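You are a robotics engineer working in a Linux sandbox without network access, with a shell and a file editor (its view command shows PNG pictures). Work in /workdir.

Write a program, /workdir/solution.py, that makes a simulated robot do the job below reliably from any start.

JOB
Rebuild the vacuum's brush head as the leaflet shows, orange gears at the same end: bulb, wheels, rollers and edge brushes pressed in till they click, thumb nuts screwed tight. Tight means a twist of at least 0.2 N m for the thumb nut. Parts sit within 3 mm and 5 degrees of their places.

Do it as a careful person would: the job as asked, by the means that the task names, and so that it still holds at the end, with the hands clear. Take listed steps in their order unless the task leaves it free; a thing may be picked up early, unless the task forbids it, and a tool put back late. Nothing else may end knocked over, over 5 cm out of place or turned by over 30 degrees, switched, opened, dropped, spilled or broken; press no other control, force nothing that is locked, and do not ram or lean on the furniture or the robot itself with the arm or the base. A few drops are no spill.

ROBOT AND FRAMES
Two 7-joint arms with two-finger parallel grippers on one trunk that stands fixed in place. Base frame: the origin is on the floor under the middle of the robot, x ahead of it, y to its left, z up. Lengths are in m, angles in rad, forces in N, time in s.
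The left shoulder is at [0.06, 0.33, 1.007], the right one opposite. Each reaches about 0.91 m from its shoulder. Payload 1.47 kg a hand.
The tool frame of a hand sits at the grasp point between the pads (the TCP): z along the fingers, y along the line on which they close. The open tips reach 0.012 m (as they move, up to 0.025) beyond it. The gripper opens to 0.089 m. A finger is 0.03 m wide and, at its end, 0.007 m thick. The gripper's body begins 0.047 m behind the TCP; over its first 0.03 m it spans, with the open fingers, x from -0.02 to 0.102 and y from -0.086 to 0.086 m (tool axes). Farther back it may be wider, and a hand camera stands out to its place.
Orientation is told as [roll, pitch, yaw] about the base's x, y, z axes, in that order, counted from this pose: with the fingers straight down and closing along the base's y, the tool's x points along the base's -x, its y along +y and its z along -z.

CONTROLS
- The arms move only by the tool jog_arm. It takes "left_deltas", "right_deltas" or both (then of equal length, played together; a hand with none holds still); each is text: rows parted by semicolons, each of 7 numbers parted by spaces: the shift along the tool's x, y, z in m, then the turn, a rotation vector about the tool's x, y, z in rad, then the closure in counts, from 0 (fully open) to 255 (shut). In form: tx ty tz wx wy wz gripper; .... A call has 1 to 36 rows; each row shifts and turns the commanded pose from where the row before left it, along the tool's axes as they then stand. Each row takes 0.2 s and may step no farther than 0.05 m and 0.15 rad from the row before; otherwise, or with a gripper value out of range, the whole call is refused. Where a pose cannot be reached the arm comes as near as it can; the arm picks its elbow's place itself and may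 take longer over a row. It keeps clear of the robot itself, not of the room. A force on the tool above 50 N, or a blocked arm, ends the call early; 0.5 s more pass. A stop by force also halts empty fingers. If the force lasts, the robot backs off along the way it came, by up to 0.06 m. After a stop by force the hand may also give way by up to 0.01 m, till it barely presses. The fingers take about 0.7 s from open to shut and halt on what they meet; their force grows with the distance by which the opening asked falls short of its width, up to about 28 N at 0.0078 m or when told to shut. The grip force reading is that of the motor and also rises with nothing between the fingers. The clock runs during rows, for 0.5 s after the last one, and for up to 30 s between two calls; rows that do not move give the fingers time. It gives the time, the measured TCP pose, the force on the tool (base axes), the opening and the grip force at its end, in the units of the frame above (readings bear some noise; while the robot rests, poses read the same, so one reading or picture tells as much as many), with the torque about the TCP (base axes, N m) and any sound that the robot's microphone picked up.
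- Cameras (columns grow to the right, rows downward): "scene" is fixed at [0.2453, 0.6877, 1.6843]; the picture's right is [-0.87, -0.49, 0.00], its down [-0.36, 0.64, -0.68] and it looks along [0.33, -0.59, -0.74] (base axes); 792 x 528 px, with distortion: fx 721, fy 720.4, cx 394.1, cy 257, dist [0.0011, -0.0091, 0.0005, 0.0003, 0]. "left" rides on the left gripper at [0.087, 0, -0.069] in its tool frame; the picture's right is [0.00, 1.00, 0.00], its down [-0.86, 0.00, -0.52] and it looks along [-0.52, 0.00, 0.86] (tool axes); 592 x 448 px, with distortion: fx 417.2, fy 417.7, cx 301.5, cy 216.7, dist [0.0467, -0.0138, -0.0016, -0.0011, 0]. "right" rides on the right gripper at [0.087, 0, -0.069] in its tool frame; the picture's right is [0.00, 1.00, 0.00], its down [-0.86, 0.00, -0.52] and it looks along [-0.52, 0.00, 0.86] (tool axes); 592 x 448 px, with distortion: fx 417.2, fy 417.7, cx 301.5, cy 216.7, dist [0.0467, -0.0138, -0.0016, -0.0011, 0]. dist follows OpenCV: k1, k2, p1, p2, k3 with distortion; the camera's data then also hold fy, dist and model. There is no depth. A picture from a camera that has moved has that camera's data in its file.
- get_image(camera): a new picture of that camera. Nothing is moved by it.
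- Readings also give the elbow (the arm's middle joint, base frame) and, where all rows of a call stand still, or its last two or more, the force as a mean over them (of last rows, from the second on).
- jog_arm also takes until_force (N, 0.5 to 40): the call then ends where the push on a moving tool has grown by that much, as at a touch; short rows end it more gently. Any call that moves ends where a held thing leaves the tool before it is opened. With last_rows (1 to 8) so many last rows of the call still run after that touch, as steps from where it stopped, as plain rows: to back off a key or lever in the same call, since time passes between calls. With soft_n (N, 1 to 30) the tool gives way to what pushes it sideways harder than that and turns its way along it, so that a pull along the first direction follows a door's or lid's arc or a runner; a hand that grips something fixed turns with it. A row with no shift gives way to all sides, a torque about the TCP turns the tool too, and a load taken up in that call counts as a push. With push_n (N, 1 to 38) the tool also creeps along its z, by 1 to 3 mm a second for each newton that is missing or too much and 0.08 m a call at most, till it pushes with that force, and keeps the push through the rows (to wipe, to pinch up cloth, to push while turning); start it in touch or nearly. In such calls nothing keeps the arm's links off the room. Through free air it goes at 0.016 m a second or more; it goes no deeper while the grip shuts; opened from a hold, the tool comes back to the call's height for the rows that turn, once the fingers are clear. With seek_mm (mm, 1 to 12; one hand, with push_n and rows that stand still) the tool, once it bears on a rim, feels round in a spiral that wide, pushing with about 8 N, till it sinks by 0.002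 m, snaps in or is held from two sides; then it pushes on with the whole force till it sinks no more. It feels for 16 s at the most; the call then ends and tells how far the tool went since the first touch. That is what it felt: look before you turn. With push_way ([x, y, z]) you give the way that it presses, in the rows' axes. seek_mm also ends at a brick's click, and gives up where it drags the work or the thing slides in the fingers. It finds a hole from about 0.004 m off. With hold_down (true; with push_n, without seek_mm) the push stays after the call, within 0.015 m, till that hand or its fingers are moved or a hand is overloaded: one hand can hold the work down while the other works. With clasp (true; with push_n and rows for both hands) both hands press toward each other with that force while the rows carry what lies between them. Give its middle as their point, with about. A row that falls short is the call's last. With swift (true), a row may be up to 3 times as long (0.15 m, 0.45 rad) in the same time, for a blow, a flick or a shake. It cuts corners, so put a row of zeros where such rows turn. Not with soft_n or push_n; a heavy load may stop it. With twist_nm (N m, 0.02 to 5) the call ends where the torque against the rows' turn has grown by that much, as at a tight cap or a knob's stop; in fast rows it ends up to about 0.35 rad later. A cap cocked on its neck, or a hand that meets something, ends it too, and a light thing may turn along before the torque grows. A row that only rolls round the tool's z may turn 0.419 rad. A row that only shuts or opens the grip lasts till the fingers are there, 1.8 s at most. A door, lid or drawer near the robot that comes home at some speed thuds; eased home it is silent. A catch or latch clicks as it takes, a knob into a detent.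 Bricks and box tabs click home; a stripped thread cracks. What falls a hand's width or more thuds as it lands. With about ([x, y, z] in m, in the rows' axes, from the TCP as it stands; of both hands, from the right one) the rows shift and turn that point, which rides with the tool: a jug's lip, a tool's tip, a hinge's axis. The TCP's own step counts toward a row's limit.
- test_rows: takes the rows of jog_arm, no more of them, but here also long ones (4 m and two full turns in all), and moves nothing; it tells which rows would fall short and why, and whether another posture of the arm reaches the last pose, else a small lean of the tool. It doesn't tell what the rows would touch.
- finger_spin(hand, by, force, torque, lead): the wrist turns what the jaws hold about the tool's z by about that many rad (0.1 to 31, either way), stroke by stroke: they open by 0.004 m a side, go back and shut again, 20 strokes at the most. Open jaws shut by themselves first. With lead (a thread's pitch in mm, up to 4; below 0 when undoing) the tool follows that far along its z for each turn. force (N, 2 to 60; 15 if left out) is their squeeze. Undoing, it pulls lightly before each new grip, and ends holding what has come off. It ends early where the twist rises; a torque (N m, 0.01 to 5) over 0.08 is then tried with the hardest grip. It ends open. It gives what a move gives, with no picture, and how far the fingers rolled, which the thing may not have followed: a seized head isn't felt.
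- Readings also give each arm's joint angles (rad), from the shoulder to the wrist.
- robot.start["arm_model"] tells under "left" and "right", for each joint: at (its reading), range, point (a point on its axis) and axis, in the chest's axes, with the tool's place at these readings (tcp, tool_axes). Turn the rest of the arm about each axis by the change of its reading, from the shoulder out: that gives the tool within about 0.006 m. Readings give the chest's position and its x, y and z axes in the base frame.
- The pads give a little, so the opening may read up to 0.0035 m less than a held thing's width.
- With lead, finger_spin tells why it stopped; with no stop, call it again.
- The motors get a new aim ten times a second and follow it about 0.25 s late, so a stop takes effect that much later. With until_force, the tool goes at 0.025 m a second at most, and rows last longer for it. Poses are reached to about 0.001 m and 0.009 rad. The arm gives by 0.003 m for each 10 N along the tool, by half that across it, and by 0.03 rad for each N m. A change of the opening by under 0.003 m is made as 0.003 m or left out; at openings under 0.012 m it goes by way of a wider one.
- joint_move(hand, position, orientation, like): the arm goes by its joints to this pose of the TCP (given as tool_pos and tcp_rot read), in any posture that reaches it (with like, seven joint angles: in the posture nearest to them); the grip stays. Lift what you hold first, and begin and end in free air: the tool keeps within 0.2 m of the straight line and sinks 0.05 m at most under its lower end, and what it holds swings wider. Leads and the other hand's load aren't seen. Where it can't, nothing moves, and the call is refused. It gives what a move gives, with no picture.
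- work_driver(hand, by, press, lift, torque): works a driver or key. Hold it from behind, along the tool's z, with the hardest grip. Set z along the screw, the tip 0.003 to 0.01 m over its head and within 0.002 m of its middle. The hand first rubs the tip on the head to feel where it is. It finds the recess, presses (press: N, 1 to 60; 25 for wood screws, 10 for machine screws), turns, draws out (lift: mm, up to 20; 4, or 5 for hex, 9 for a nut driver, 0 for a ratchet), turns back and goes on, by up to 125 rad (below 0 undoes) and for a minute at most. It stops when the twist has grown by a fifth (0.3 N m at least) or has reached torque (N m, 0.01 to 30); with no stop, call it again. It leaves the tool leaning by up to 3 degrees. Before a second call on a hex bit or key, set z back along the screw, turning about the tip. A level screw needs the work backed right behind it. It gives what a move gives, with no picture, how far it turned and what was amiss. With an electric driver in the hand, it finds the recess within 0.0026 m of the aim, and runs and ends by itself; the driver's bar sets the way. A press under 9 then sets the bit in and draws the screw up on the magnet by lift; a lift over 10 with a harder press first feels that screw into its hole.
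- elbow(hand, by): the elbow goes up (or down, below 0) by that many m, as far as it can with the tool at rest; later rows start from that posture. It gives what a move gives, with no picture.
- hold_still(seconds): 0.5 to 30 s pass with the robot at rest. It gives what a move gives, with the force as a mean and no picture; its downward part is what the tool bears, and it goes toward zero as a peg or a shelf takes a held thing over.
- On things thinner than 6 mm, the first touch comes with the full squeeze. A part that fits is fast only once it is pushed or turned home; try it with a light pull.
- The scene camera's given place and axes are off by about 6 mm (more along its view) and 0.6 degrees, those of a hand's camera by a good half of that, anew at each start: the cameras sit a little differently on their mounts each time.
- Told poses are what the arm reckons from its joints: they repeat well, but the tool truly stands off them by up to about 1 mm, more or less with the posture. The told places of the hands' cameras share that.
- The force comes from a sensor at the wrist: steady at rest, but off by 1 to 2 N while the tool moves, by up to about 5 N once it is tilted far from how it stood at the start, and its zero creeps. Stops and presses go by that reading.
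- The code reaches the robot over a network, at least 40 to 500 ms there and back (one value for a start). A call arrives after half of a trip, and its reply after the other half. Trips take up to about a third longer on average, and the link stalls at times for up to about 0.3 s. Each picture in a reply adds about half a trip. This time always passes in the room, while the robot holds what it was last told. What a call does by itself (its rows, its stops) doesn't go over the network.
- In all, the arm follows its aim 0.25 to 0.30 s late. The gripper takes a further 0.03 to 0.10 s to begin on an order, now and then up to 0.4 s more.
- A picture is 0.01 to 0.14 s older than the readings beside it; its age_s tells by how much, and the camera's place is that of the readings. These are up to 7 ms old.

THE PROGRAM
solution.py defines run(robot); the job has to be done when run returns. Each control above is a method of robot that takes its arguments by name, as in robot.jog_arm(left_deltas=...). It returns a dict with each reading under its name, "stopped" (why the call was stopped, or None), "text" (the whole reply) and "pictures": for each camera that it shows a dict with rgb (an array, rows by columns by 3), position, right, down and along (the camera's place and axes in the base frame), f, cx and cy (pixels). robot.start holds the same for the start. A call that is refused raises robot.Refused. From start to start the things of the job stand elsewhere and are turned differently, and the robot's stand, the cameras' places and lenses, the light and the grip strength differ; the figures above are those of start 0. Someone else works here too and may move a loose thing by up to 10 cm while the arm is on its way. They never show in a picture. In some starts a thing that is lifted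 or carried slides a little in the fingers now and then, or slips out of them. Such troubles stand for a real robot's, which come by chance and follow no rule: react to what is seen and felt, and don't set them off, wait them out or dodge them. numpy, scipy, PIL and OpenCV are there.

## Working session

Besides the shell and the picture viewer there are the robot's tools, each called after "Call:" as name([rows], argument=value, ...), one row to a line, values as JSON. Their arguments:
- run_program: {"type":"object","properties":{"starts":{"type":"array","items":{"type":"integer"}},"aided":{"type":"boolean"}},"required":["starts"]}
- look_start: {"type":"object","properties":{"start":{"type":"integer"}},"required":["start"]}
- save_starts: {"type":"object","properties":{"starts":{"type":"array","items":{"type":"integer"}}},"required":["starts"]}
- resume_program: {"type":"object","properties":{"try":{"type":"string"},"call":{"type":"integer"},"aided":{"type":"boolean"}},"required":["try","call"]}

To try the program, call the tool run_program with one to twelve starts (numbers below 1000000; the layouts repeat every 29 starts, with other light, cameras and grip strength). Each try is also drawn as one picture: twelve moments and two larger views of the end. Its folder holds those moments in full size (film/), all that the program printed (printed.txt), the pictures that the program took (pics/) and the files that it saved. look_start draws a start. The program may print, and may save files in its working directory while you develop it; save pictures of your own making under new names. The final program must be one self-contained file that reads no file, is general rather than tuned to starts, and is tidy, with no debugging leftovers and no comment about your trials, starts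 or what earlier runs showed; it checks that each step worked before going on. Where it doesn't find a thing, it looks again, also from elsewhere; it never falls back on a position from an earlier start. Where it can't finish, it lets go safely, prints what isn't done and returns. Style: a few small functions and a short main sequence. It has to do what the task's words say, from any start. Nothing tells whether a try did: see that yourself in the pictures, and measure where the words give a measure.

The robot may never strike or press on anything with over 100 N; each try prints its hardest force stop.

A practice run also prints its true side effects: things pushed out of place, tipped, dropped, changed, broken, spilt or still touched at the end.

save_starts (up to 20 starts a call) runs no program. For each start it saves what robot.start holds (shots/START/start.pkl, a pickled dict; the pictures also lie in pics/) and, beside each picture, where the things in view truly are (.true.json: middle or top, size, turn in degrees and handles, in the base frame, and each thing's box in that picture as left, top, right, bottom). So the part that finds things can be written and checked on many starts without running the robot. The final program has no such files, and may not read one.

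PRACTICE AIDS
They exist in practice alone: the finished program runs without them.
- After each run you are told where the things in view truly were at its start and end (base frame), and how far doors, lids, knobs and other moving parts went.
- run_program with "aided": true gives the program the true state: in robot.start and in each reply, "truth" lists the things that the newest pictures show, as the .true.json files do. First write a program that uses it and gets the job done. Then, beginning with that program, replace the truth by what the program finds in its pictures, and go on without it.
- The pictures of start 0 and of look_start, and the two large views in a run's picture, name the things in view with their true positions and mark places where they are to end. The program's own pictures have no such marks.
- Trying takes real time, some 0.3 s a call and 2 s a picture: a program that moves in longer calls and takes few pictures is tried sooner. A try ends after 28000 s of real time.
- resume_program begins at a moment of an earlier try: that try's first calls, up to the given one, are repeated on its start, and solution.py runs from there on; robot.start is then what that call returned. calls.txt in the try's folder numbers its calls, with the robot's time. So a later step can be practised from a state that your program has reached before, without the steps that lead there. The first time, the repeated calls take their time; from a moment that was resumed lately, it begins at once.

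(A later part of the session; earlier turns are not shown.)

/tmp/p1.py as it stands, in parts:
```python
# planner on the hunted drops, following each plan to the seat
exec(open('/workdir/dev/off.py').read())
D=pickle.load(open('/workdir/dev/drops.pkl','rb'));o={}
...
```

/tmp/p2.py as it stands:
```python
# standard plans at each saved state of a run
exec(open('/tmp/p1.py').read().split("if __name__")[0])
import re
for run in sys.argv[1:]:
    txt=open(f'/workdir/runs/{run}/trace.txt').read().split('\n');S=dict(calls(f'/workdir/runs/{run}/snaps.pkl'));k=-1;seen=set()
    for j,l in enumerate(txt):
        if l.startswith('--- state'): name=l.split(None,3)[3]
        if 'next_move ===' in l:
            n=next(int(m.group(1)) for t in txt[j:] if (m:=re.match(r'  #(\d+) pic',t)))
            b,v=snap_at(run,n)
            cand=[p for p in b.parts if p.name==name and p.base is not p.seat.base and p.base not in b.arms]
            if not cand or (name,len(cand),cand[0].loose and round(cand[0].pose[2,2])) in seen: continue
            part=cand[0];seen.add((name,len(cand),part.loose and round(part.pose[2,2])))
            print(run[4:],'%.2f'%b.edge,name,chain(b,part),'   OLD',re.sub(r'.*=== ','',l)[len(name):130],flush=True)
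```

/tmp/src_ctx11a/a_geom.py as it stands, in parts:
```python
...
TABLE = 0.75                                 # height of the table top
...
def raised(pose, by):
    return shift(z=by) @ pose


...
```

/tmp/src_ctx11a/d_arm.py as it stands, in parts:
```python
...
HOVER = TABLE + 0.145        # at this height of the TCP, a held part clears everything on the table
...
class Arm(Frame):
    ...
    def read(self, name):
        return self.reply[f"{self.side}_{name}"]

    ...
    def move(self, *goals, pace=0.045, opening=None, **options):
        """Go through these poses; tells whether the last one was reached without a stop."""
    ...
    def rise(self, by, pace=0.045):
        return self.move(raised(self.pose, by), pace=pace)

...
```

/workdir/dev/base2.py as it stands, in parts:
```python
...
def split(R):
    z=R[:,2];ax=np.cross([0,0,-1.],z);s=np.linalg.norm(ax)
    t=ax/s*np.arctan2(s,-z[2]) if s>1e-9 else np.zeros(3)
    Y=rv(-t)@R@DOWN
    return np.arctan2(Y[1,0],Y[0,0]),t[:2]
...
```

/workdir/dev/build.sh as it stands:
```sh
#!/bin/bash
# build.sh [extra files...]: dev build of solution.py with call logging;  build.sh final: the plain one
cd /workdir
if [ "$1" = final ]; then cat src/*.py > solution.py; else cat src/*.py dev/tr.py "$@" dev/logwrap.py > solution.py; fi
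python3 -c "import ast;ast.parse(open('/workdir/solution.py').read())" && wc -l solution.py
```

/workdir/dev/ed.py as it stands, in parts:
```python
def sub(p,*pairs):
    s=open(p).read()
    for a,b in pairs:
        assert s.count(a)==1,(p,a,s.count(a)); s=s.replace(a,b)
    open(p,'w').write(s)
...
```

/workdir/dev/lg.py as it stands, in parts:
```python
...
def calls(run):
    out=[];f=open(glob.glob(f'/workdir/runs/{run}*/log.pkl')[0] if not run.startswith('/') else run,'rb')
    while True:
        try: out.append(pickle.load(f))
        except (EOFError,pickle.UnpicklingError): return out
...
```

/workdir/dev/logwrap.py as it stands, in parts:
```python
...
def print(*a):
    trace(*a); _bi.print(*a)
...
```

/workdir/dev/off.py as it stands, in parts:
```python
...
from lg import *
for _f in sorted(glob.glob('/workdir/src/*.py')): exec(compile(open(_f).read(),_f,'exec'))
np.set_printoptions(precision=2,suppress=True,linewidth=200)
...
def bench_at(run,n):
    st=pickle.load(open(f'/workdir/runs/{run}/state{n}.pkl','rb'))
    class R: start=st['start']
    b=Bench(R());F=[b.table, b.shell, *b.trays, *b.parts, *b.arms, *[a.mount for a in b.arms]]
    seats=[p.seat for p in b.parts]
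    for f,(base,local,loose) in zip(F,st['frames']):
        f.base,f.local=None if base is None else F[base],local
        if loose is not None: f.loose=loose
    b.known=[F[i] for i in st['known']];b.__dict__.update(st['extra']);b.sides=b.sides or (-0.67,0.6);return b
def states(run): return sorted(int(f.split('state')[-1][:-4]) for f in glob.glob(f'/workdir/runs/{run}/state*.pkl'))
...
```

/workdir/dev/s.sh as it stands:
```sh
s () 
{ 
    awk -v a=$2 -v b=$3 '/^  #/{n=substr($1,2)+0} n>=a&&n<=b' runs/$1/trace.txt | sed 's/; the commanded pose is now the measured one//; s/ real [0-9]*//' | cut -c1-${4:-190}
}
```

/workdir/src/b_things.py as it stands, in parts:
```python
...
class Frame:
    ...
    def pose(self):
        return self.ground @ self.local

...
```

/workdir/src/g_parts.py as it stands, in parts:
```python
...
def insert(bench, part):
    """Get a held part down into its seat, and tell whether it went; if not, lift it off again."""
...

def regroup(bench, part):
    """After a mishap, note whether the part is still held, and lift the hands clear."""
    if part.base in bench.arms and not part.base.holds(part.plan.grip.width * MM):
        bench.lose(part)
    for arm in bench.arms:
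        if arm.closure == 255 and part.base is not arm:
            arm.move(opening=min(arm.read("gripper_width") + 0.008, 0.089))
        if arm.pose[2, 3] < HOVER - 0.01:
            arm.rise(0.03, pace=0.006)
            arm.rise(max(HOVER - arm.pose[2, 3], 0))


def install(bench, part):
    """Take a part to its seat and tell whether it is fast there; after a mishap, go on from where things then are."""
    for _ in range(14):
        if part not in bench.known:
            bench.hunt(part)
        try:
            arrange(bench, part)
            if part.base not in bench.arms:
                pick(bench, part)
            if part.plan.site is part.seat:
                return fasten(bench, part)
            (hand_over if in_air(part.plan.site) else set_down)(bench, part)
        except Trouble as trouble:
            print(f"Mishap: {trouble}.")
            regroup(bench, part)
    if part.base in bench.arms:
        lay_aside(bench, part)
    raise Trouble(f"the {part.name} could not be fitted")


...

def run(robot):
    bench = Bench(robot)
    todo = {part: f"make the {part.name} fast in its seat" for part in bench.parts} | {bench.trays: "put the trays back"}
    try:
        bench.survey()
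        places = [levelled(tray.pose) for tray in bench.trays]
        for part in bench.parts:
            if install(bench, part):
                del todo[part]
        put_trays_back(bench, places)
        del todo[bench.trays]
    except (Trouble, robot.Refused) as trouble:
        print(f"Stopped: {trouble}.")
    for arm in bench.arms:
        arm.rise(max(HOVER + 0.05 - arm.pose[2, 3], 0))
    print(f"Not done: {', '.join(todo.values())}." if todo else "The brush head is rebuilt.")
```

```bash
cd /workdir; cat > /tmp/e3.py <<'E'
import sys;sys.path.insert(0,'/workdir/dev')
from ed import *
sub('src/g_parts.py',
('''    for _ in range(14):
        if part not in bench.known:''','''    mishaps = []
    for _ in range(14):
        if part not in bench.known:'''),
('''            regroup(bench, part)
    if part.base in bench.arms:''','''            regroup(bench, part)
            mishaps.append(str(trouble))
            if mishaps.count(str(trouble)) == 5:
                break
    if part.base in bench.arms:'''),
('''def run(robot):''','''def withdraw(arm):
    """Put down what is still held on whatever lies under it, and lift the hand clear."""
    if arm.closure == 255:
        arm.move(raised(arm.pose, TABLE - arm.pose[2, 3]), pace=0.005, until_force=4)
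        arm.move(opening=min(arm.read("gripper_width") + 0.008, 0.089))
    arm.rise(max(HOVER + 0.05 - arm.pose[2, 3], 0), pace=0.02)


def run(robot):'''),
('''        arm.rise(max(HOVER + 0.05 - arm.pose[2, 3], 0))
    print(''','''        withdraw(arm)
    print('''))
E
python3 /tmp/e3.py; export OMP_NUM_THREADS=1; (timeout 550 python3 /tmp/p2.py 022_start294 022_start295 022_start292 021_start201 > /tmp/p2.out 2>&1 &) ; timeout 550 python3 /tmp/p1.py 0 $(seq 1 37) > /tmp/p1.out 2>&1; sleep 5; cut -c1-230 /tmp/p1.out; cut -c1-200 /tmp/p2.out
```

```text
1 thumb nut sole plate edge 0.48  SEAT r Y(26, -4.5, (0, 0, 0)) lean 0>0 open 16 1s
2 front roller table edge 0.48  NONE 3s
4 squeegee sole plate edge 0.48  AIR r Z(21, -0.9, (42, 0, 0)) lean 13>90 open 16 0s | SEAT l Y(4, 1.5, (0, 0, 0)) lean 0>0 open 16
5 edge brush table edge 0.48  NONE 2s
6 circuit board drive tray edge 0.48  AIR l X(60, -1.5, (0, 0, -8)) lean 0>80 open 8 1s | SEAT r Y(6, -5, (0, 0, 0)) lean 0>0 open 16
8 idler gear shell edge 0.48  NONE 9s
10 bearing block drive tray edge 0.48  STAND[ 0.55 -0.15] l X(12.2, 11.8, (0, 0, 0)) lean 60>30 open 16 2s | SEAT l Y(26.2, 0, (0, 0, 0)) lean 0>0 open 16 0s
11 motor table edge 0.48  SEAT l Y(36.2, -6.5, (0, 0, 0)) lean 5>0 open 16 0s
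12 lens drive tray edge 0.48  NONE 1s
13 brush roll shell edge 0.48 (overlap) SEAT l Y(34.5, -11, (0, 0, 0)) lean 9>0 open 16 1s
14 rear wheel shell edge 0.48 (overlap) NONE 10s
15 rear wheel shell edge 0.48 (overlap) NONE 7s
16 sole plate sole tray edge 0.48 (overlap) NONE 0s
17 circuit board shell edge 0.48  NONE 3s
18 bulb shell edge 0.48  LAY[0.73 0.19] l Y(14.2, -4.5, (0, 0, 0)) lean 5>5 open 16 3s
19 idler gear drive tray edge 0.48  SEAT l Y(30, -3, (0, 0, 0)) lean 37>30 open 16 1s
21 motor drive tray edge 0.48  STAND[0.72 0.18] l Y(36.2, -4, (18, 0, 0)) lean 12>0 open 8 5s | SEAT l Y(36.2, -6.5, (0, 0, 0)) lean 0>0 open 16 0s
22 lens shell edge 0.48  SEAT r Y(3.2, 3, (0, 0, 0)) lean 29>0 open 16 1s
23 brush roll drive tray edge 0.48  SEAT l Y(34.5, -11, (0, 0, 0)) lean 1>0 open 16 1s
24 rear wheel shell edge 0.48  NONE 13s
25 rear wheel shell edge 0.48  SEAT l X(13.6, 8, (0, 0, 0)) lean 6>0 open 16 0s
26 sole plate shell edge 0.48 (overlap) NONE 0s
27 circuit board shell edge 0.48  NONE 3s
28 bulb drive tray edge 0.48  LAY[0.73 0.23] l Y(14.2, -2, (0, 0, 4)) lean 15>5 open 7 3s
29 idler gear shell edge 0.48  STAND[0.72 0.23] l X(10.4, 4, (0, 0, 0)) lean 8>0 open 15 6s | SEAT l Y(30, -3, (0, 0, 0)) lean 0>0 open 16 0s
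30 bearing block shell edge 0.48  SEAT r X(12.2, 11.8, (0, 0, 0)) lean 0>0 open 16 0s
31 bearing block shell edge 0.48  LAY[0.73 0.22] l Y(26.2, 0, (0, 0, 0)) lean 2>2 open 16 1s
33 lens drive tray edge 0.48  AIR l Z(40, -0.5, (40, 0, 0)) lean 9>90 open 16 0s | SEAT r Y(3.2, 3, (0, 0, 0)) lean 0>0 open 16
35 rear wheel table edge 0.48  SEAT l X(13.6, 8, (0, 0, 0)) lean 1>0 open 16 0s
36 rear wheel drive tray edge 0.48  SEAT l X(13.6, 8, (0, 0, 0)) lean 14>0 open 16 0s
37 sole plate shell edge 0.48  SEAT l Y(11.2, 1.5, (0, 3, 3)) lean 7>0 open 16 0s
start294 0.53 circuit board SEAT l Y(6, -5, (0, 0, 0)) lean 0>0 open 16 0s    OLD  left (1, 6, -5, (0, 0, 0)) grasp [0.0, 0.0, 20.0, 0.0, 0.0, 0.0] open [0.022 0.022] 
start294 0.53 bulb SEAT l Y(14.2, -4.5, (0, 0, 0)) lean 0>0 open 16 1s    OLD  left (1, 14.2, -4.5, (0, 0, 0)) grasp [0.0, 0.0, 20.4, 0.0, 0.0, -80.0] open [0.03 0.03] 
start294 0.53 idler gear SEAT l Y(30, -3, (0, 0, 0)) lean 0>0 open 16 1s    OLD  left (1, 30, -3, (0, 0, 0)) grasp [0.0, 0.0, 21.3, 0.0, 0.0, 180.0] open [0.046 0.046] 
start294 0.53 bearing block SEAT l X(12.2, 11.8, (0, 0, 0)) lean 0>0 open 16 0s    OLD  left (0, 12.2, 11.8, (0, 0, 0)) grasp [0.0, 0.0, 36.7, -0.0, -0.0, -90.0] open [0.028 0.017] 
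start294 0.53 bearing block SEAT l Y(26.2, 0, (0, 0, 0)) lean 0>0 open 16 0s    OLD  left (1, 26.2, 0, (0, 0, 0)) grasp [0.0, 0.0, 24.5, 0.0, 0.0, 0.0] open [0.042 0.042] 
start294 0.53 motor SEAT l Y(36.2, -6.5, (0, 0, 0)) lean 0>0 open 16 0s    OLD  left (1, 36.2, -6.5, (0, 0, 0)) grasp [0.0, 0.0, 17.4, 0.0, 0.0, 0.0] open [0.052 0.044] 
start294 0.53 lens SEAT l Y(3.2, 3, (0, 0, 0)) lean 0>0 open 16 0s    OLD  left (1, 3.2, 3, (0, 0, 0)) grasp [0.0, 0.0, 28.0, 0.0, 0.0, 0.0] open [0.019 0.008] 
start294 0.53 brush roll SEAT l Y(34.5, -11, (0, 0, 0)) lean 0>0 open 16 1s    OLD  left (1, 34.5, -11, (0, 0, 0)) grasp [0.0, 0.0, 13.0, 0.0, 0.0, 180.0] open [0.05 0.04] 
start294 0.53 rear wheel SEAT l X(13.6, 8, (0, 0, 0)) lean 0>20 open 16 0s    OLD  left (0, 13.6, 8, (0, 0, 0)) grasp [0.0, 0.0, 32.9, -0.0, -0.0, -90.0] open [0.03 0.03] 
start294 0.53 rear wheel SEAT l X(13.6, 8, (0, 0, 0)) lean 0>0 open 16 0s    OLD  left (0, 13.6, 8, (0, 0, 0)) grasp [0.0, 0.0, 32.9, -0.0, -0.0, -90.0] open [0.03 0.03] 
start294 0.53 sole plate SEAT r Y(11.2, 1.5, (0, 3, 3)) lean 1>0 open 16 0s    OLD  right (1, 11.2, 1.5, (0, 3, 3)) grasp [0.0, 3.0, 29.4, 0.0, 0.0, 0.0] open [0.027 0.019] 
start295 0.48 circuit board SEAT l Y(6, -5, (0, 0, 0)) lean 0>0 open 16 0s    OLD  left (1, 6, -5, (0, 0, 0)) grasp [0.0, 0.0, 20.0, 0.0, 0.0, 0.0] open [0.022 0.022] 
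start295 0.48 bulb SEAT l Y(14.2, -4.5, (0, 0, 0)) lean 0>0 open 16 1s    OLD  left (1, 14.2, -4.5, (0, 0, 0)) grasp [0.0, 0.0, 20.4, 0.0, 0.0, -80.0] open [0.03 0.03] 
start295 0.48 idler gear SEAT l Y(30, -3, (0, 0, 0)) lean 0>0 open 16 1s    OLD  left (1, 30, -3, (0, 0, 0)) grasp [0.0, 0.0, 21.3, 0.0, 0.0, 180.0] open [0.046 0.046] 
start295 0.48 bearing block SEAT l X(12.2, 11.8, (0, 0, 0)) lean 0>0 open 16 0s    OLD  left (0, 12.2, 11.8, (0, 0, 0)) grasp [0.0, 0.0, 36.7, -0.0, -0.0, -90.0] open [0.028 0.017] 
start295 0.48 bearing block SEAT l Y(26.2, 0, (0, 0, 0)) lean 0>0 open 16 0s    OLD  left (1, 26.2, 0, (0, 0, 0)) grasp [0.0, 0.0, 24.5, 0.0, 0.0, 0.0] open [0.042 0.042] 
start295 0.48 motor SEAT l Y(36.2, -6.5, (0, 0, 0)) lean 0>0 open 16 0s    OLD  left (1, 36.2, -6.5, (0, 0, 0)) grasp [0.0, 0.0, 17.4, 0.0, 0.0, 0.0] open [0.052 0.044] 
start295 0.48 lens SEAT l Y(3.2, 3, (0, 0, 0)) lean 0>0 open 16 0s    OLD  left (1, 3.2, 3, (0, 0, 0)) grasp [0.0, 0.0, 28.0, 0.0, 0.0, 0.0] open [0.019 0.008] 
start295 0.48 brush roll SEAT l Y(34.5, -11, (0, 0, 0)) lean 0>0 open 16 1s    OLD  left (1, 34.5, -11, (0, 0, 0)) grasp [0.0, 0.0, 13.0, 0.0, 0.0, 180.0] open [0.05 0.04] 
start295 0.48 rear wheel SEAT l X(13.6, 8, (0, 0, 0)) lean 0>0 open 16 0s    OLD  left (0, 13.6, 8, (0, 0, 0)) grasp [0.0, 0.0, 32.9, -0.0, -0.0, -90.0] open [0.03 0.03] 
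start295 0.48 rear wheel SEAT l X(13.6, 8, (0, 0, 0)) lean 0>0 open 16 0s    OLD  left (0, 13.6, 8, (0, 0, 0)) grasp [0.0, 0.0, 32.9, -0.0, -0.0, -90.0] open [0.03 0.03] 
start295 0.48 sole plate SEAT r Y(11.2, 1.5, (0, 3, 3)) lean 1>0 open 16 0s    OLD  right (1, 11.2, 1.5, (0, 3, 3)) grasp [0.0, 3.0, 29.4, 0.0, 0.0, 0.0] open [0.027 0.019] 
start295 0.48 thumb nut SEAT r Y(26, -4.5, (0, 0, 0)) lean 0>0 open 16 1s    OLD  right (1, 26, -4.5, (0, 0, 0)) grasp [0.0, 0.0, 20.0, -0.0, -0.0, -120.0] open [0.042 0.042] 
start295 0.48 thumb nut SEAT r Y(26, -4.5, (0, 0, 0)) lean 0>0 open 16 1s    OLD  right (1, 26, -4.5, (0, 0, 0)) grasp [0.0, 0.0, 20.0, -0.0, -0.0, -100.0] open [0.042 0.042] 
start295 0.48 front roller SEAT r Y(16.4, -7, (0, 0, 0)) lean 0>0 open 16 0s    OLD  right (1, 16.4, -7, (0, 0, 0)) grasp [0.0, 0.0, 17.9, 0.0, 0.0, 0.0] open [0.032 0.032] 
start295 0.48 front roller SEAT r Y(16.4, -7, (0, 0, 0)) lean 0>0 open 16 0s    OLD  right (1, 16.4, -7, (0, 0, 0)) grasp [0.0, 0.0, 17.9, 0.0, 0.0, 180.0] open [0.032 0.032] 
start295 0.48 squeegee SEAT r Y(4, 1.5, (0, 0, 0)) lean 0>0 open 16 0s    OLD  right (1, 4, 1.5, (0, 0, 0)) grasp [0.0, 0.0, 26.5, 0.0, 0.0, 180.0] open [0.02 0.02] 
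start295 0.48 edge brush STAND[ 0.67 -0.4 ] r Y(29.4, 1, (0, 0, 0)) lean 20>55 open 8 2s | SEAT r Y(29.4, 1, (0, 0, 0)) lean 0>0 open 16 0s    OLD  right (1, 29.4, 1, (0, 0, 0)) grasp [16.3, -0.0, 19.
start295 0.48 edge brush SEAT l Y(29.4, 1, (0, 0, 0)) lean 0>0 open 16 0s    OLD  right (1, 29.4, 1, (0, 0, 0)) grasp [-4.4, 0.0, 25.0, 0.0, -10.0, 0.0] open [0.045 0.045] 
start295 0.48 edge brush STAND[ 0.68 -0.41] r Y(29.4, 1, (0, 0, 0)) lean 30>45 open 16 4s | SEAT r Y(29.4, 1, (0, 0, 0)) lean 0>0 open 16 0s    OLD  right (1, 29.4, 1, (0, 0, 0)) grasp [-21.9, 0.0, 12
start295 0.48 edge brush SEAT r Y(29.4, 1, (0, 0, 0)) lean 0>0 open 16 0s    OLD  right (1, 29.4, 1, (0, 0, 0)) grasp [-4.4, 0.0, 25.0, 0.0, -10.0, 0.0] open [0.045 0.045] 
start292 0.48 circuit board SEAT l Y(6, -5, (0, 0, 0)) lean 0>0 open 16 0s    OLD  left (1, 6, -5, (0, 0, 0)) grasp [0.0, 0.0, 20.0, 0.0, 0.0, 0.0] open [0.022 0.022] 
start292 0.48 bulb SEAT l Y(14.2, -4.5, (0, 0, 0)) lean 0>0 open 16 1s    OLD  left (1, 14.2, -4.5, (0, 0, 0)) grasp [0.0, 0.0, 20.4, 0.0, 0.0, -80.0] open [0.03 0.03] 
start292 0.48 idler gear SEAT l Y(30, -3, (0, 0, 0)) lean 0>0 open 16 1s    OLD  left (1, 30, -3, (0, 0, 0)) grasp [0.0, 0.0, 21.3, 0.0, 0.0, 180.0] open [0.046 0.046] 
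start292 0.48 bearing block SEAT l X(12.2, 11.8, (0, 0, 0)) lean 0>0 open 16 0s    OLD  left (0, 12.2, 11.8, (0, 0, 0)) grasp [0.0, 0.0, 36.7, -0.0, -0.0, -90.0] open [0.028 0.017] 
start292 0.48 bearing block SEAT l Y(26.2, 0, (0, 0, 0)) lean 0>0 open 16 0s    OLD  left (1, 26.2, 0, (0, 0, 0)) grasp [0.0, 0.0, 24.5, 0.0, 0.0, 0.0] open [0.042 0.042] 
start292 0.48 motor SEAT l Y(36.2, -6.5, (0, 0, 0)) lean 0>0 open 16 0s    OLD  left (1, 36.2, -6.5, (0, 0, 0)) grasp [0.0, 0.0, 17.4, 0.0, 0.0, 0.0] open [0.052 0.044] 
start292 0.48 lens SEAT l Y(3.2, 3, (0, 0, 0)) lean 0>0 open 16 0s    OLD  left (1, 3.2, 3, (0, 0, 0)) grasp [0.0, 0.0, 28.0, 0.0, 0.0, 0.0] open [0.019 0.008] 
start292 0.48 brush roll SEAT l Y(34.5, -11, (0, 0, 0)) lean 0>0 open 16 1s    OLD  left (1, 34.5, -11, (0, 0, 0)) grasp [0.0, 0.0, 13.0, 0.0, 0.0, 180.0] open [0.05 0.04] 
start292 0.48 rear wheel SEAT l X(13.6, 8, (0, 0, 0)) lean 0>0 open 16 0s    OLD  left (0, 13.6, 8, (0, 0, 0)) grasp [0.0, 0.0, 32.9, -0.0, -0.0, -90.0] open [0.03 0.03] 
start292 0.48 rear wheel SEAT l X(13.6, 8, (0, 0, 0)) lean 0>0 open 16 0s    OLD  left (1, 44.8, -4, (0, 0, 0)) grasp [18.7, -3.3, 0.6, 65.8, 65.8, 55.2] open [0.05  0.061] SPARE [526.3, -155.1, 13.5,
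start292 0.48 rear wheel SEAT l X(13.6, 8, (0, 0, 0)) lean 0>0 open 16 0s    OLD  left (0, 13.6, 8, (0, 0, 0)) grasp [0.0, 0.0, 32.9, -0.0, -0.0, -90.0] open [0.03 0.03] 
start292 0.48 sole plate SEAT r Y(11.2, 1.5, (0, 3, 3)) lean 1>0 open 16 0s    OLD  right (1, 11.2, 1.5, (0, 3, 3)) grasp [0.0, 3.0, 29.4, 0.0, 0.0, 0.0] open [0.027 0.019] 
start292 0.48 sole plate SEAT r Y(11.2, 1.5, (0, 3, 3)) lean 0>0 open 16 0s    OLD  right (1, 11.2, 1.5, (0, 3, 3)) grasp [0.0, 3.0, 29.4, 0.0, 0.0, 0.0] open [0.027 0.019] 
start201 0.53 circuit board SEAT l Y(6, -5, (0, 0, 0)) lean 0>0 open 16 0s    OLD  left (1, 6, -5, (0, 0, 0)) grasp [0.0, 0.0, 20.0, 0.0, 0.0, 0.0] open [0.022 0.022] 
start201 0.53 idler gear SEAT l Y(30, -3, (0, 0, 0)) lean 0>0 open 16 1s    OLD  left (1, 30, -3, (0, 0, 0)) grasp [0.0, 0.0, 21.3, 0.0, 0.0, 180.0] open [0.046 0.046] 
```

```bash
cd /workdir; sed -i "s#glob.glob('/workdir/src/\*.py')#glob.glob(__import__('os').environ.get('SRC','/workdir/src')+'/*.py')#; s/b.sides=b.sides or/b.sides=getattr(b,'sides',None) or/g" dev/off.py; export OMP_NUM_THREADS=1; SRC=/tmp/src_ctx11a timeout 550 python3 /tmp/p1.py 0 2 5 8 12 14 15 16 17 18 24 26 27 28 31 2>&1 | cut -c1-200; tail -n +42 /tmp/p2.out | cut -c1-150 | grep -v "SEAT [lr] [XY]([^|]*$"
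```

```text
2 front roller table edge 0.48  NONE 5s
5 edge brush table edge 0.48  NONE 2s
8 idler gear shell edge 0.48  NONE 11s
12 lens drive tray edge 0.48  AIR l Z(40, -0.5, (40, 0, 0)) lean 30>90 open 16 2s | SEAT r Y(3.2, 3, (0, 0, 0)) lean 0>0 open 5
14 rear wheel shell edge 0.48 (overlap) NONE 11s
15 rear wheel shell edge 0.48 (overlap) STAND[ 0.61 -0.16] l Y(44.8, -4, (0, 0, 0)) lean 41>30 open 16 7s | SEAT r X(13.6, 8, (0, 0, 0)) lean 0>20 open 16 0s
16 sole plate sole tray edge 0.48 (overlap) NONE 0s
17 circuit board shell edge 0.48  NONE 4s
18 bulb shell edge 0.48  LAY[0.72 0.18] l Y(14.2, -4.5, (0, 0, 0)) lean 5>5 open 16 2s
24 rear wheel shell edge 0.48  NONE 15s
26 sole plate shell edge 0.48 (overlap) NONE 0s
27 circuit board shell edge 0.48  NONE 4s
28 bulb drive tray edge 0.48  LAY[0.73 0.22] l Y(14.2, -2, (0, 0, 4)) lean 5>5 open 5 3s
31 bearing block shell edge 0.48  LAY[0.73 0.22] l Y(26.2, 0, (0, 0, 0)) lean 2>2 open 16 1s
```

```bash
cd /workdir; export OMP_NUM_THREADS=1; timeout 300 python3 /tmp/dry.py 4 10 2>&1 | grep -v "^   " | cut -c1-150; cat > /tmp/tb.py <<'E'
import sys,re,collections
sys.path.insert(0,'/workdir/dev')
from lg import *
run=sys.argv[1];C=calls(f'/workdir/runs/{run}/log.pkl');T=collections.Counter();N=collections.Counter();t=0;prev=''
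for name,k,r in C[1:int(sys.argv[2])]:
    if name=='get_image': prev='pic';N['pic']+=1;continue
    rows=len([v for a,v in k.items() if 'deltas' in a][0].split(';')) if name=='jog_arm' else 0
    key=name+' '+','.join(a for a in k if a in('until_force','push_n'))+(' 1row' if rows==1 else '')+(' after pic' if prev=='pic' else '')
    T[key]+=r['t']-t;N[key]+=1;N[key+' rows']+=rows;t=r['t'];prev=''
for k,v in T.most_common(): print('%-40s %6.0f s  n=%d rows=%d'%(k,v,N[k],N[k+' rows']))
print(t,N['pic'])
E
python3 /tmp/tb.py 022_start295 470; grep -n "state" runs/022_start295/trace.txt | cut -c1-60; grep "pic" runs/022_start295/trace.txt | awk 'NR%15==0'
```

```text
===== 4 squeegee
TAKE AIR r Z(21, -0.9, (42, 0, 0)) lean 13>90 open 16
TAKE SEAT l Y(4, 1.5, (0, 0, 0)) lean 0>0 open 16
RESULT True
===== 10 bearing block
TAKE STAND[ 0.55 -0.15] l X(12.2, 11.8, (0, 0, 0)) lean 60>30 open 16
TAKE SEAT l Y(26.2, 0, (0, 0, 0)) lean 0>0 open 16
RESULT True
jog_arm  after pic                          476 s  n=73 rows=1033
finger_spin                                 309 s  n=6 rows=0
jog_arm                                     269 s  n=95 rows=1001
jog_arm until_force after pic                63 s  n=13 rows=26
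jog_arm until_force                          58 s  n=24 rows=266
jog_arm  1row after pic                      58 s  n=19 rows=19
jog_arm push_n                               54 s  n=23 rows=199
jog_arm  1row                                54 s  n=46 rows=46
jog_arm until_force 1row                     49 s  n=23 rows=23
jog_arm until_force 1row after pic           32 s  n=19 rows=19
joint_move                                   11 s  n=4 rows=0
1433.3 124
92:--- state 33 circuit board
167:--- state 86 bulb
214:--- state 115 idler gear
250:--- state 135 bearing block
291:--- state 158 bearing block
327:--- state 178 motor
363:--- state 198 lens
399:--- state 218 brush roll
435:--- state 238 rear wheel
478:--- state 265 rear wheel
522:--- state 293 sole plate
571:--- state 324 thumb nut
605:--- state 344 thumb nut
639:--- state 364 front roller
665:--- state 378 front roller
708:--- state 405 squeegee
745:--- state 426 edge brush
1093:--- state 647 edge brush
1187:--- state 700 trays
  #35 pic left  real 418
  #105 pic left  real 937
  #160 pic left  real 1228
  #214 pic left  real 1470
  #268 pic left  real 1801
  #332 pic right  real 2223
  #414 pic right  real 3843
  #458 pic right  real 4151
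  #498 pic right  real 4556
  #538 pic right  real 4871
  #580 pic right  real 5152
  #640 pic left  real 5550
  #713 pic left  real 6077
```

```bash
cd /workdir; dev/build.sh; python3 -m pyflakes solution.py 2>&1 | head
```

```text
1793 solution.py
python3.13: No module named pyflakes
```

Call:
run_program(starts=[293,300,308,323], aided=true)

```text
start 293: the program ran to its end; ended at 1840 s after 575 calls; force stops 0; side effects: none; picture: runs/023_start293/film.png
truly, at the start (base frame, m): brush head shell middle [0.741, 0.116, 0.78], turned -6.0 degrees; brush roll middle [0.751, 0.518, 0.778], turned 0.0 degrees; brush motor middle [0.879, 0.385, 0.772], turned -90.0 degrees; idler gear middle [0.686, 0.455, 0.773], turned -90.0 degrees; circuit board middle [0.761, 0.36, 0.773], turned -90.0 degrees; headlamp lens middle [0.813, 0.385, 0.774], turned -90.0 degrees; sole plate middle [0.798, -0.23, 0.771], turned -90.0 degrees; squeegee strip middle [0.668, -0.23, 0.764], turned -90.0 degrees; bearing block middle [0.696, 0.395, 0.774], turned -90.0 degrees; bearing block middle [0.696, 0.34, 0.774], turned -90.0 degrees; headlamp bulb middle [0.751, 0.45, 0.77], turned -90.0 degrees; rear wheel middle [0.626, 0.43, 0.779], turned -90.0 degrees; front roller middle [0.66, -0.125, 0.766], turned -90.0 degrees; edge brush middle [0.627, -0.136, 0.76], turned 159.0 degrees; thumb nut middle [0.615, -0.2, 0.76], turned -90.0 degrees; rear wheel middle [0.626, 0.355, 0.779], turned -90.0 degrees
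truly, at the end (base frame, m): brush head shell middle [0.621, -0.075, 0.78], turned -90.0 degrees; brush roll middle [0.589, -0.075, 0.789], turned -91.0 degrees; idler gear middle [0.619, -0.176, 0.778], turned 89.0 degrees; headlamp lens middle [0.532, -0.074, 0.774], turned 90.0 degrees; sole plate middle [0.622, -0.075, 0.803], turned -90.0 degrees; squeegee strip middle [0.625, -0.076, 0.809], turned 90.0 degrees; headlamp bulb middle [0.552, -0.074, 0.77], turned -130.0 degrees; front roller middle [0.548, 0.0, 0.808], turned -90.0 degrees; edge brush middle [0.56, -0.29, 0.76], turned 165.0 degrees; rear wheel middle [0.688, -0.19, 0.793], turned 90.0 degrees; front roller middle [0.546, -0.15, 0.808], turned -90.0 degrees; edge brush middle [0.588, -0.201, 0.808], turned -91.0 degrees; brush head sole tray middle [0.674, -0.384, 0.759], turned -90.0 degrees; brush head drive tray middle [0.631, 0.431, 0.767], turned -90.0 degrees
Mishap: the edge brush is never where it was last seen.
Mishap: the edge brush is never where it was last seen.
Mishap: the edge brush is never where it was last seen.
Mishap: the edge brush is never where it was last seen.
Mishap: the edge brush is never where it was last seen.
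DEV FAIL edge brush Trouble('the edge brush could not be fitted')
Stopped: the edge brush could not be fitted.
Not done: make the edge brush fast in its seat, put the trays back.

start 300: the program ran to its end; ended at 1580 s after 491 calls; force stops 0; side effects: none; picture: runs/023_start300/film.png
truly, at the start (base frame, m): brush head shell middle [0.682, -0.023, 0.78], turned -10.0 degrees; brush roll middle [0.701, 0.346, 0.778], turned -1.0 degrees; brush motor middle [0.829, 0.211, 0.772], turned -91.0 degrees; idler gear middle [0.636, 0.284, 0.773], turned -91.0 degrees; circuit board middle [0.71, 0.188, 0.773], turned -91.0 degrees; headlamp lens middle [0.762, 0.213, 0.774], turned -91.0 degrees; sole plate middle [0.802, -0.405, 0.77], turned 1.0 degrees; squeegee strip middle [0.618, -0.38, 0.764], turned -90.0 degrees; bearing block middle [0.645, 0.224, 0.774], turned -91.0 degrees; bearing block middle [0.645, 0.169, 0.774], turned -91.0 degrees; headlamp bulb middle [0.701, 0.278, 0.77], turned -91.0 degrees; rear wheel middle [0.576, 0.26, 0.779], turned -91.0 degrees; front roller middle [0.61, -0.275, 0.766], turned -90.0 degrees; edge brush middle [0.565, -0.316, 0.76], turned -78.0 degrees; thumb nut middle [0.576, -0.368, 0.76], turned 21.0 degrees; rear wheel middle [0.575, 0.185, 0.779], turned -91.0 degrees
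truly, at the end (base frame, m): brush head shell middle [0.582, -0.071, 0.78], turned -91.0 degrees; brush roll middle [0.549, -0.071, 0.789], turned -91.0 degrees; idler gear middle [0.58, -0.173, 0.778], turned 89.0 degrees; headlamp lens middle [0.492, -0.07, 0.774], turned 89.0 degrees; sole plate middle [0.583, -0.072, 0.803], turned -91.0 degrees; squeegee strip middle [0.586, -0.071, 0.809], turned 89.0 degrees; bearing block middle [0.55, 0.048, 0.774], turned 89.0 degrees; headlamp bulb middle [0.513, -0.071, 0.77], turned -111.0 degrees; rear wheel middle [0.65, 0.043, 0.793], turned -91.0 degrees; front roller middle [0.509, 0.005, 0.808], turned -91.0 degrees; edge brush middle [0.5, -0.321, 0.76], turned -81.0 degrees; thumb nut middle [0.655, -0.122, 0.805], turned 170.0 degrees; rear wheel middle [0.648, -0.187, 0.793], turned 89.0 degrees; front roller middle [0.507, -0.145, 0.808], turned -91.0 degrees; edge brush middle [0.494, -0.48, 0.763], turned 0.0 degrees; thumb nut middle [0.656, -0.022, 0.805], turned 101.0 degrees
Mishap: the edge brush is never where it was last seen.
Mishap: the edge brush is never where it was last seen.
Mishap: the edge brush is never where it was last seen.
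Mishap: the edge brush is never where it was last seen.
Mishap: the edge brush is never where it was last seen.
DEV FAIL edge brush Trouble('the edge brush could not be fitted')
Stopped: the edge brush could not be fitted.
Not done: make the edge brush fast in its seat, make the edge brush fast in its seat, put the trays back.

start 308: the program ran to its end; ended at 1679 s after 595 calls; force stops 0; side effects: none; picture: runs/023_start308/film.png
truly, at the start (base frame, m): brush head shell middle [0.683, 0.08, 0.78], turned 163.0 degrees; brush roll middle [0.692, 0.462, 0.778], turned 5.0 degrees; brush motor middle [0.832, 0.341, 0.772], turned -85.0 degrees; idler gear middle [0.633, 0.394, 0.773], turned -85.0 degrees; circuit board middle [0.716, 0.306, 0.773], turned -85.0 degrees; headlamp lens middle [0.766, 0.336, 0.774], turned -85.0 degrees; sole plate middle [0.748, -0.28, 0.771], turned -90.0 degrees; squeegee strip middle [0.618, -0.28, 0.764], turned -90.0 degrees; bearing block middle [0.648, 0.335, 0.774], turned -85.0 degrees; bearing block middle [0.654, 0.28, 0.774], turned -85.0 degrees; headlamp bulb middle [0.698, 0.395, 0.77], turned -85.0 degrees; rear wheel middle [0.576, 0.363, 0.779], turned -85.0 degrees; front roller middle [0.61, -0.175, 0.766], turned -90.0 degrees; edge brush middle [0.546, -0.187, 0.76], turned 3.0 degrees; thumb nut middle [0.551, -0.246, 0.76], turned -179.0 degrees; rear wheel middle [0.583, 0.288, 0.779], turned -85.0 degrees
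truly, at the end (base frame, m): brush head shell middle [0.612, 0.053, 0.78], turned -90.0 degrees; brush roll middle [0.579, 0.053, 0.789], turned -90.0 degrees; idler gear middle [0.61, -0.049, 0.778], turned 90.0 degrees; headlamp lens middle [0.522, 0.053, 0.774], turned 90.0 degrees; sole plate middle [0.612, 0.053, 0.803], turned -90.0 degrees; squeegee strip middle [0.615, 0.053, 0.809], turned 90.0 degrees; rear wheel middle [0.68, 0.167, 0.793], turned -91.0 degrees; front roller middle [0.537, 0.128, 0.808], turned -91.0 degrees; edge brush middle [0.579, 0.179, 0.808], turned -90.0 degrees; thumb nut middle [0.685, 0.102, 0.805], turned 42.0 degrees; rear wheel middle [0.678, -0.063, 0.793], turned 90.0 degrees; front roller middle [0.537, -0.022, 0.808], turned -90.0 degrees; edge brush middle [0.579, -0.073, 0.808], turned 90.0 degrees; thumb nut middle [0.684, 0.002, 0.805], turned 30.0 degrees; brush head sole tray middle [0.689, -0.281, 0.759], turned -90.0 degrees; brush head drive tray middle [0.7, 0.374, 0.767], turned -85.0 degrees
Mishap: the edge brush is never where it was last seen.
Mishap: the edge brush is never where it was last seen.
The brush head is rebuilt.

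start 323: the program ran to its end; ended at 2932 s after 811 calls; force stops 0; side effects: none; picture: runs/023_start323/film.png
truly, at the start (base frame, m): brush head shell middle [0.677, -0.093, 0.78], turned -75.0 degrees; brush roll middle [0.747, 0.319, 0.778], turned 2.0 degrees; brush motor middle [0.88, 0.191, 0.772], turned -88.0 degrees; idler gear middle [0.685, 0.255, 0.773], turned -88.0 degrees; circuit board middle [0.763, 0.162, 0.773], turned -88.0 degrees; headlamp lens middle [0.814, 0.189, 0.774], turned -88.0 degrees; sole plate middle [0.798, -0.43, 0.771], turned -90.0 degrees; squeegee strip middle [0.668, -0.43, 0.764], turned -90.0 degrees; bearing block middle [0.697, 0.195, 0.774], turned -88.0 degrees; bearing block middle [0.699, 0.14, 0.774], turned -88.0 degrees; headlamp bulb middle [0.75, 0.252, 0.77], turned -88.0 degrees; rear wheel middle [0.626, 0.227, 0.779], turned -88.0 degrees; front roller middle [0.66, -0.325, 0.766], turned -90.0 degrees; edge brush middle [0.61, -0.335, 0.763], turned 0.0 degrees; thumb nut middle [0.615, -0.4, 0.76], turned -90.0 degrees; rear wheel middle [0.629, 0.152, 0.779], turned -88.0 degrees
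truly, at the end (base frame, m): brush head shell middle [0.621, -0.072, 0.78], turned -90.0 degrees; brush roll middle [0.588, -0.072, 0.789], turned -89.0 degrees; brush motor middle [0.648, -0.133, 0.776], turned -90.0 degrees; idler gear middle [0.621, -0.174, 0.778], turned 90.0 degrees; circuit board middle [0.651, -0.022, 0.773], turned -90.0 degrees; headlamp lens middle [0.531, -0.073, 0.774], turned 90.0 degrees; sole plate middle [0.622, -0.072, 0.803], turned -90.0 degrees; bearing block middle [0.588, 0.046, 0.774], turned 90.0 degrees; headlamp bulb middle [0.552, -0.072, 0.77], turned -108.0 degrees; rear wheel middle [0.688, 0.043, 0.793], turned -90.0 degrees; front roller middle [0.546, 0.002, 0.808], turned -89.0 degrees; edge brush middle [0.547, -0.334, 0.763], turned 0.0 degrees; thumb nut middle [0.694, -0.122, 0.805], turned 112.0 degrees; rear wheel middle [0.688, -0.187, 0.793], turned 91.0 degrees; front roller middle [0.547, -0.147, 0.808], turned -90.0 degrees; thumb nut middle [0.694, -0.022, 0.805], turned 130.0 degrees
Mishap: the motor does not sit in its seat.
Mishap: the motor is nowhere to be seen.
DEV GUARD
```

```bash
cd /workdir; source dev/s.sh; grep -n "state\|Mishap" runs/023_start300/trace.txt | tail -9 | cut -c1-100; n=$(grep "state" runs/023_start300/trace.txt | tail -1 | awk '{print $3}'); s 023_start300 $n $((n+22)) 220
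```

```text
628:--- state 358 front roller
669:--- state 383 front roller
711:--- state 409 squeegee
747:--- state 429 edge brush
781:Mishap: the edge brush is never where it was last seen.
817:Mishap: the edge brush is never where it was last seen.
853:Mishap: the edge brush is never where it was last seen.
889:Mishap: the edge brush is never where it was last seen.
925:Mishap: the edge brush is never where it was last seen.
  #429 pic right 
    match shell span 0.012 -> 0.66 [583.3, -71.0, 0.2, 0.0, -0.1, -90.6]
    seatfit squeegee 3 views 0.59 out 1.0 [-0.1, 0.4, 0.5]
    seatfit squeegee 3 views 0.59 out 1.0 [-0.1, 0.4, 0.6]
    inspect squeegee true [-0.4, 0.1, 1.0] yaw 89.0 tilt 0
--- state 429 edge brush
    slide drive tray [629.3, 360.0, 0.0, -0.1, -0.1, -91.2]
    slide sole tray [623.5, -385.1, -0.2, 0.0, -0.1, -89.6]
    slide shell [583.4, -71.3, 0.5, -0.1, -0.2, -90.6]
    next_move === edge brush right (1, 29.4, 1, (0, 0, 0)) grasp [0.0, 0.0, 25.3, 0.0, 0.0, 180.0] open [0.045 0.045] 
  #430 t1330 jog_a R  [498.9, -322.1, 113.5] [0.1, 0.1, 100.9] F [0.0, -0.4, 0.5] T [0.07, -0.02, -0.01] w59.7 f0   
  #431 pic right 
    match sole tray span 0.012 -> 0.48 [623.4, -385.3, -0.9, -0.0, -0.1, -89.6]
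    match edge brush span 0.015 -> 0.63 [-64.8, -122.7, 9.7, -9.5, 89.7, 9.4]
    locate edge brush local [-64.8, -122.7, 9.7, -9.5, 89.7, 9.4] true [-0.2, 0.4, 1.3] yaw -81.0 tilt 90
    next_move === edge brush right (1, 29.4, 1, (0, 0, 0)) grasp [-21.9, 0.0, 12.7, -90.0, 0.0, 155.9] open [0.045 0.045] SPARE [-18.9, -6.2, 14.5, 23.4, -0.0, 178.0]
  #432 t1335 jog_a R  [508.3, -357.6, 98.8] [0.1, -30.0, 102.2] F [-0.2, -0.2, -0.9] T [0.09, -0.03, -0.03] w59.7 f0   
  #433 pic right 
    match sole tray span 0.012 -> 0.51 [623.3, -384.3, -0.8, 0.1, -0.1, -89.6]
    match edge brush span 0.015 -> 0.72 [-66.7, -123.3, 9.8, 120.5, 13.2, -120.6]
    locate edge brush local [-66.7, -123.3, 9.8, 120.5, 13.2, -120.6] true [0.4, -2.7, 1.3] yaw -81.0 tilt 90
    next_move === edge brush right (1, 29.4, 0, (0, 0, 3)) grasp [-24.0, 0.0, 7.2, -115.7, 0.0, 137.9] open [0.045 0.045] SPARE [-22.9, -6.1, 14.5, -0.2, -14.9, -0.3]
  #434 t1344 jog_a R  [496.5, -302.5, 107.3] [0.1, -9.8, -76.9] F [-0.7, 0.3, 1.1] T [0.0, -0.09, 0.01] w59.7 f0   
  #435 pic right 
    match sole tray span 0.012 -> 0.59 [623.4, -384.2, -0.3, -0.0, -0.1, -89.7]
    match edge brush span 0.015 -> 0.70 [-64.0, -122.4, 9.7, -6.7, 89.9, 6.5]
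    locate edge brush local [-64.0, -122.4, 9.7, -6.7, 89.9, 6.5] true [-0.6, -0.2, 0.8] yaw -81.0 tilt 90
    next_move === edge brush right (1, 29.4, 1, (0, 0, 0)) grasp [-21.9, 0.0, 12.7, -90.0, 0.0, 155.9] open [0.045 0.045] SPARE [-17.8, -6.2, 14.5, 23.4, 0.0, 178.2]
  #436 t1355 jog_a R  [506.4, -358.6, 99.4] [0.1, -30.3, 98.6] F [-0.6, -0.4, -1.2] T [0.15, -0.06, -0.06] w59.7 f0   
  #437 pic right 
    match sole tray span 0.012 -> 0.43 [623.8, -386.0, 0.1, -0.0, -0.1, -89.4]
    match edge brush span 0.015 -> 0.74 [-67.4, -123.9, 9.7, 120.5, 13.0, -120.7]
    locate edge brush local [-67.4, -123.9, 9.7, 120.5, 13.0, -120.7] true [0.8, -1.2, 0.4] yaw -81.0 tilt 90
    next_move === edge brush right (1, 29.4, 0, (0, 0, 3)) grasp [-24.0, 0.0, 7.2, -115.7, 0.0, 137.9] open [0.045 0.045] SPARE [-24.6, -6.5, 14.5, -0.1, -14.8, -0.6]
  #438 t1365 jog_a R  [495.3, -303.5, 108.2] [-0.2, -10.1, -76.9] F [-0.6, 0.4, 0.7] T [-0.03, -0.08, 0.0] w59.7 f0   
  #439 pic right 
    match sole tray span 0.012 -> 0.60 [623.6, -383.7, 0.1, 0.1, -0.1, -89.6]
    match edge brush span 0.015 -> 0.67 [-64.0, -122.2, 9.7, -9.4, 89.7, 9.3]
    locate edge brush local [-64.0, -122.2, 9.7, -9.4, 89.7, 9.3] true [-1.0, -0.5, 0.4] yaw -81.0 tilt 90
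Mishap: the edge brush is never where it was last seen.
  #440 t1368 jog_a R  [495.6, -303.4, 138.4] [-0.1, -10.0, -77.0] F [-0.4, -0.1, 0.2] T [0.03, -0.05, 0.0] w59.7 f0   
  #441 t1369 jog_a R  [494.9, -303.6, 144.8] [-0.2, -10.0, -77.0] F [-0.5, 0.0, 0.3] T [0.04, -0.06, 0.0] w59.7 f0   
    slide drive tray [629.3, 360.0, 0.0, -0.1, -0.1, -91.2]
    slide sole tray [623.6, -383.7, 0.1, 0.1, -0.1, -89.6]
    slide shell [583.4, -71.3, 0.5, -0.1, -0.2, -90.6]
    next_move === edge brush right (1, 29.4, 1, (0, 0, 0)) grasp [-21.9, 0.0, 12.7, -90.0, 0.0, 155.9] open [0.045 0.045] SPARE [-17.3, -6.4, 14.5, 23.3, 0.1, 178.1]
  #442 t1378 jog_a R  [509.5, -357.3, 99.5] [-0.3, -30.0, 102.8] F [-0.4, -0.6, -1.1] T [0.17, -0.04, -0.05] w59.7 f0   
  #443 pic right 
    match sole tray span 0.012 -> 0.45 [623.5, -383.1, -0.3, 0.0, -0.1, -89.5]
    match edge brush span 0.015 -> 0.73 [-64.6, -123.8, 9.7, 120.6, 13.1, -120.7]
    locate edge brush local [-64.6, -123.8, 9.7, 120.6, 13.1, -120.7] true [0.7, -1.5, 0.7] yaw -81.0 tilt 90
    next_move === edge brush right (1, 29.4, 0, (0, 0, 3)) grasp [-24.0, 0.0, 7.2, -115.7, 0.0, 137.9] open [0.045 0.045] SPARE [-21.7, -6.3, 14.5, -0.1, -14.9, -0.5]
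  #444 t1388 jog_a R  [496.2, -303.8, 107.6] [0.1, -10.1, -76.9] F [-0.6, 0.0, 0.2] T [0.03, -0.09, 0.0] w59.7 f0   
  #445 pic right 
    match sole tray span 0.012 -> 0.60 [623.4, -383.6, -0.2, 0.1, -0.1, -89.7]
    match edge brush span 0.015 -> 0.66 [-64.0, -122.1, 9.7, -9.4, 89.7, 9.3]
    locate edge brush local [-64.0, -122.1, 9.7, -9.4, 89.7, 9.3] true [-0.9, -0.7, 0.7] yaw -81.0 tilt 90
    next_move === edge brush right (1, 29.4, 1, (0, 0, 0)) grasp [-21.9, 0.0, 12.7, -90.0, 0.0, 155.9] open [0.045 0.045] SPARE [-17.2, -6.2, 14.5, 23.3, 0.0, 178.1]
  #446 t1398 jog_a R  [508.3, -357.1, 98.8] [-0.3, -29.9, 102.6] F [-0.5, -0.6, -1.1] T [0.17, -0.05, -0.05] w59.7 f0   
  #447 pic right 
    match sole tray span 0.012 -> 0.45 [623.7, -385.6, -0.4, -0.0, -0.1, -89.5]
    match edge brush span 0.015 -> 0.72 [-67.4, -123.8, 9.7, 120.7, 12.8, -120.9]
    locate edge brush local [-67.4, -123.8, 9.7, 120.7, 12.8, -120.9] true [0.7, -1.6, 0.8] yaw -81.0 tilt 90
    next_move === edge brush right (1, 29.4, 0, (0, 0, 3)) grasp [-24.0, 0.0, 7.2, -115.7, 0.0, 137.9] open [0.045 0.045] SPARE [-24.3, -6.4, 14.5, -0.1, -14.8, -0.5]
  #448 t1407 jog_a R  [496.1, -303.6, 107.7] [-0.3, -9.9, -77.1] F [0.1, -0.3, 0.5] T [0.08, 0.03, 0.01] w59.7 f0   
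  #449 pic right 
    match sole tray span 0.012 -> 0.59 [623.3, -383.6, -0.1, 0.1, -0.0, -89.7]
    match edge brush span 0.015 -> 0.68 [-63.9, -122.3, 9.7, -9.4, 89.6, 9.3]
    locate edge brush local [-63.9, -122.3, 9.7, -9.4, 89.6, 9.3] true [-0.6, -0.7, 0.5] yaw -81.0 tilt 90
    next_move === edge brush right (1, 29.4, 1, (0, 0, 0)) grasp [-21.9, 0.0, 12.7, -90.0, 0.0, 155.9] open [0.045 0.045] SPARE [-17.2, -6.1, 14.4, 23.2, 0.0, 178.2]
  #450 t1418 jog_a R  [508.3, -356.7, 99.6] [0.0, -29.9, 102.3] F [-0.3, -0.8, -0.9] T [0.18, -0.03, -0.05] w59.7 f0   
  #451 pic right 
    match sole tray span 0.012 -> 0.49 [623.3, -385.4, -0.6, 0.0, -0.1, -89.7]
    match edge brush span 0.015 -> 0.74 [-67.4, -123.6, 9.7, 120.7, 12.9, -120.7]
    locate edge brush local [-67.4, -123.6, 9.7, 120.7, 12.9, -120.7] true [0.7, -2.3, 1.1] yaw -81.0 tilt 90
Mishap: the edge brush is never where it was last seen.
```

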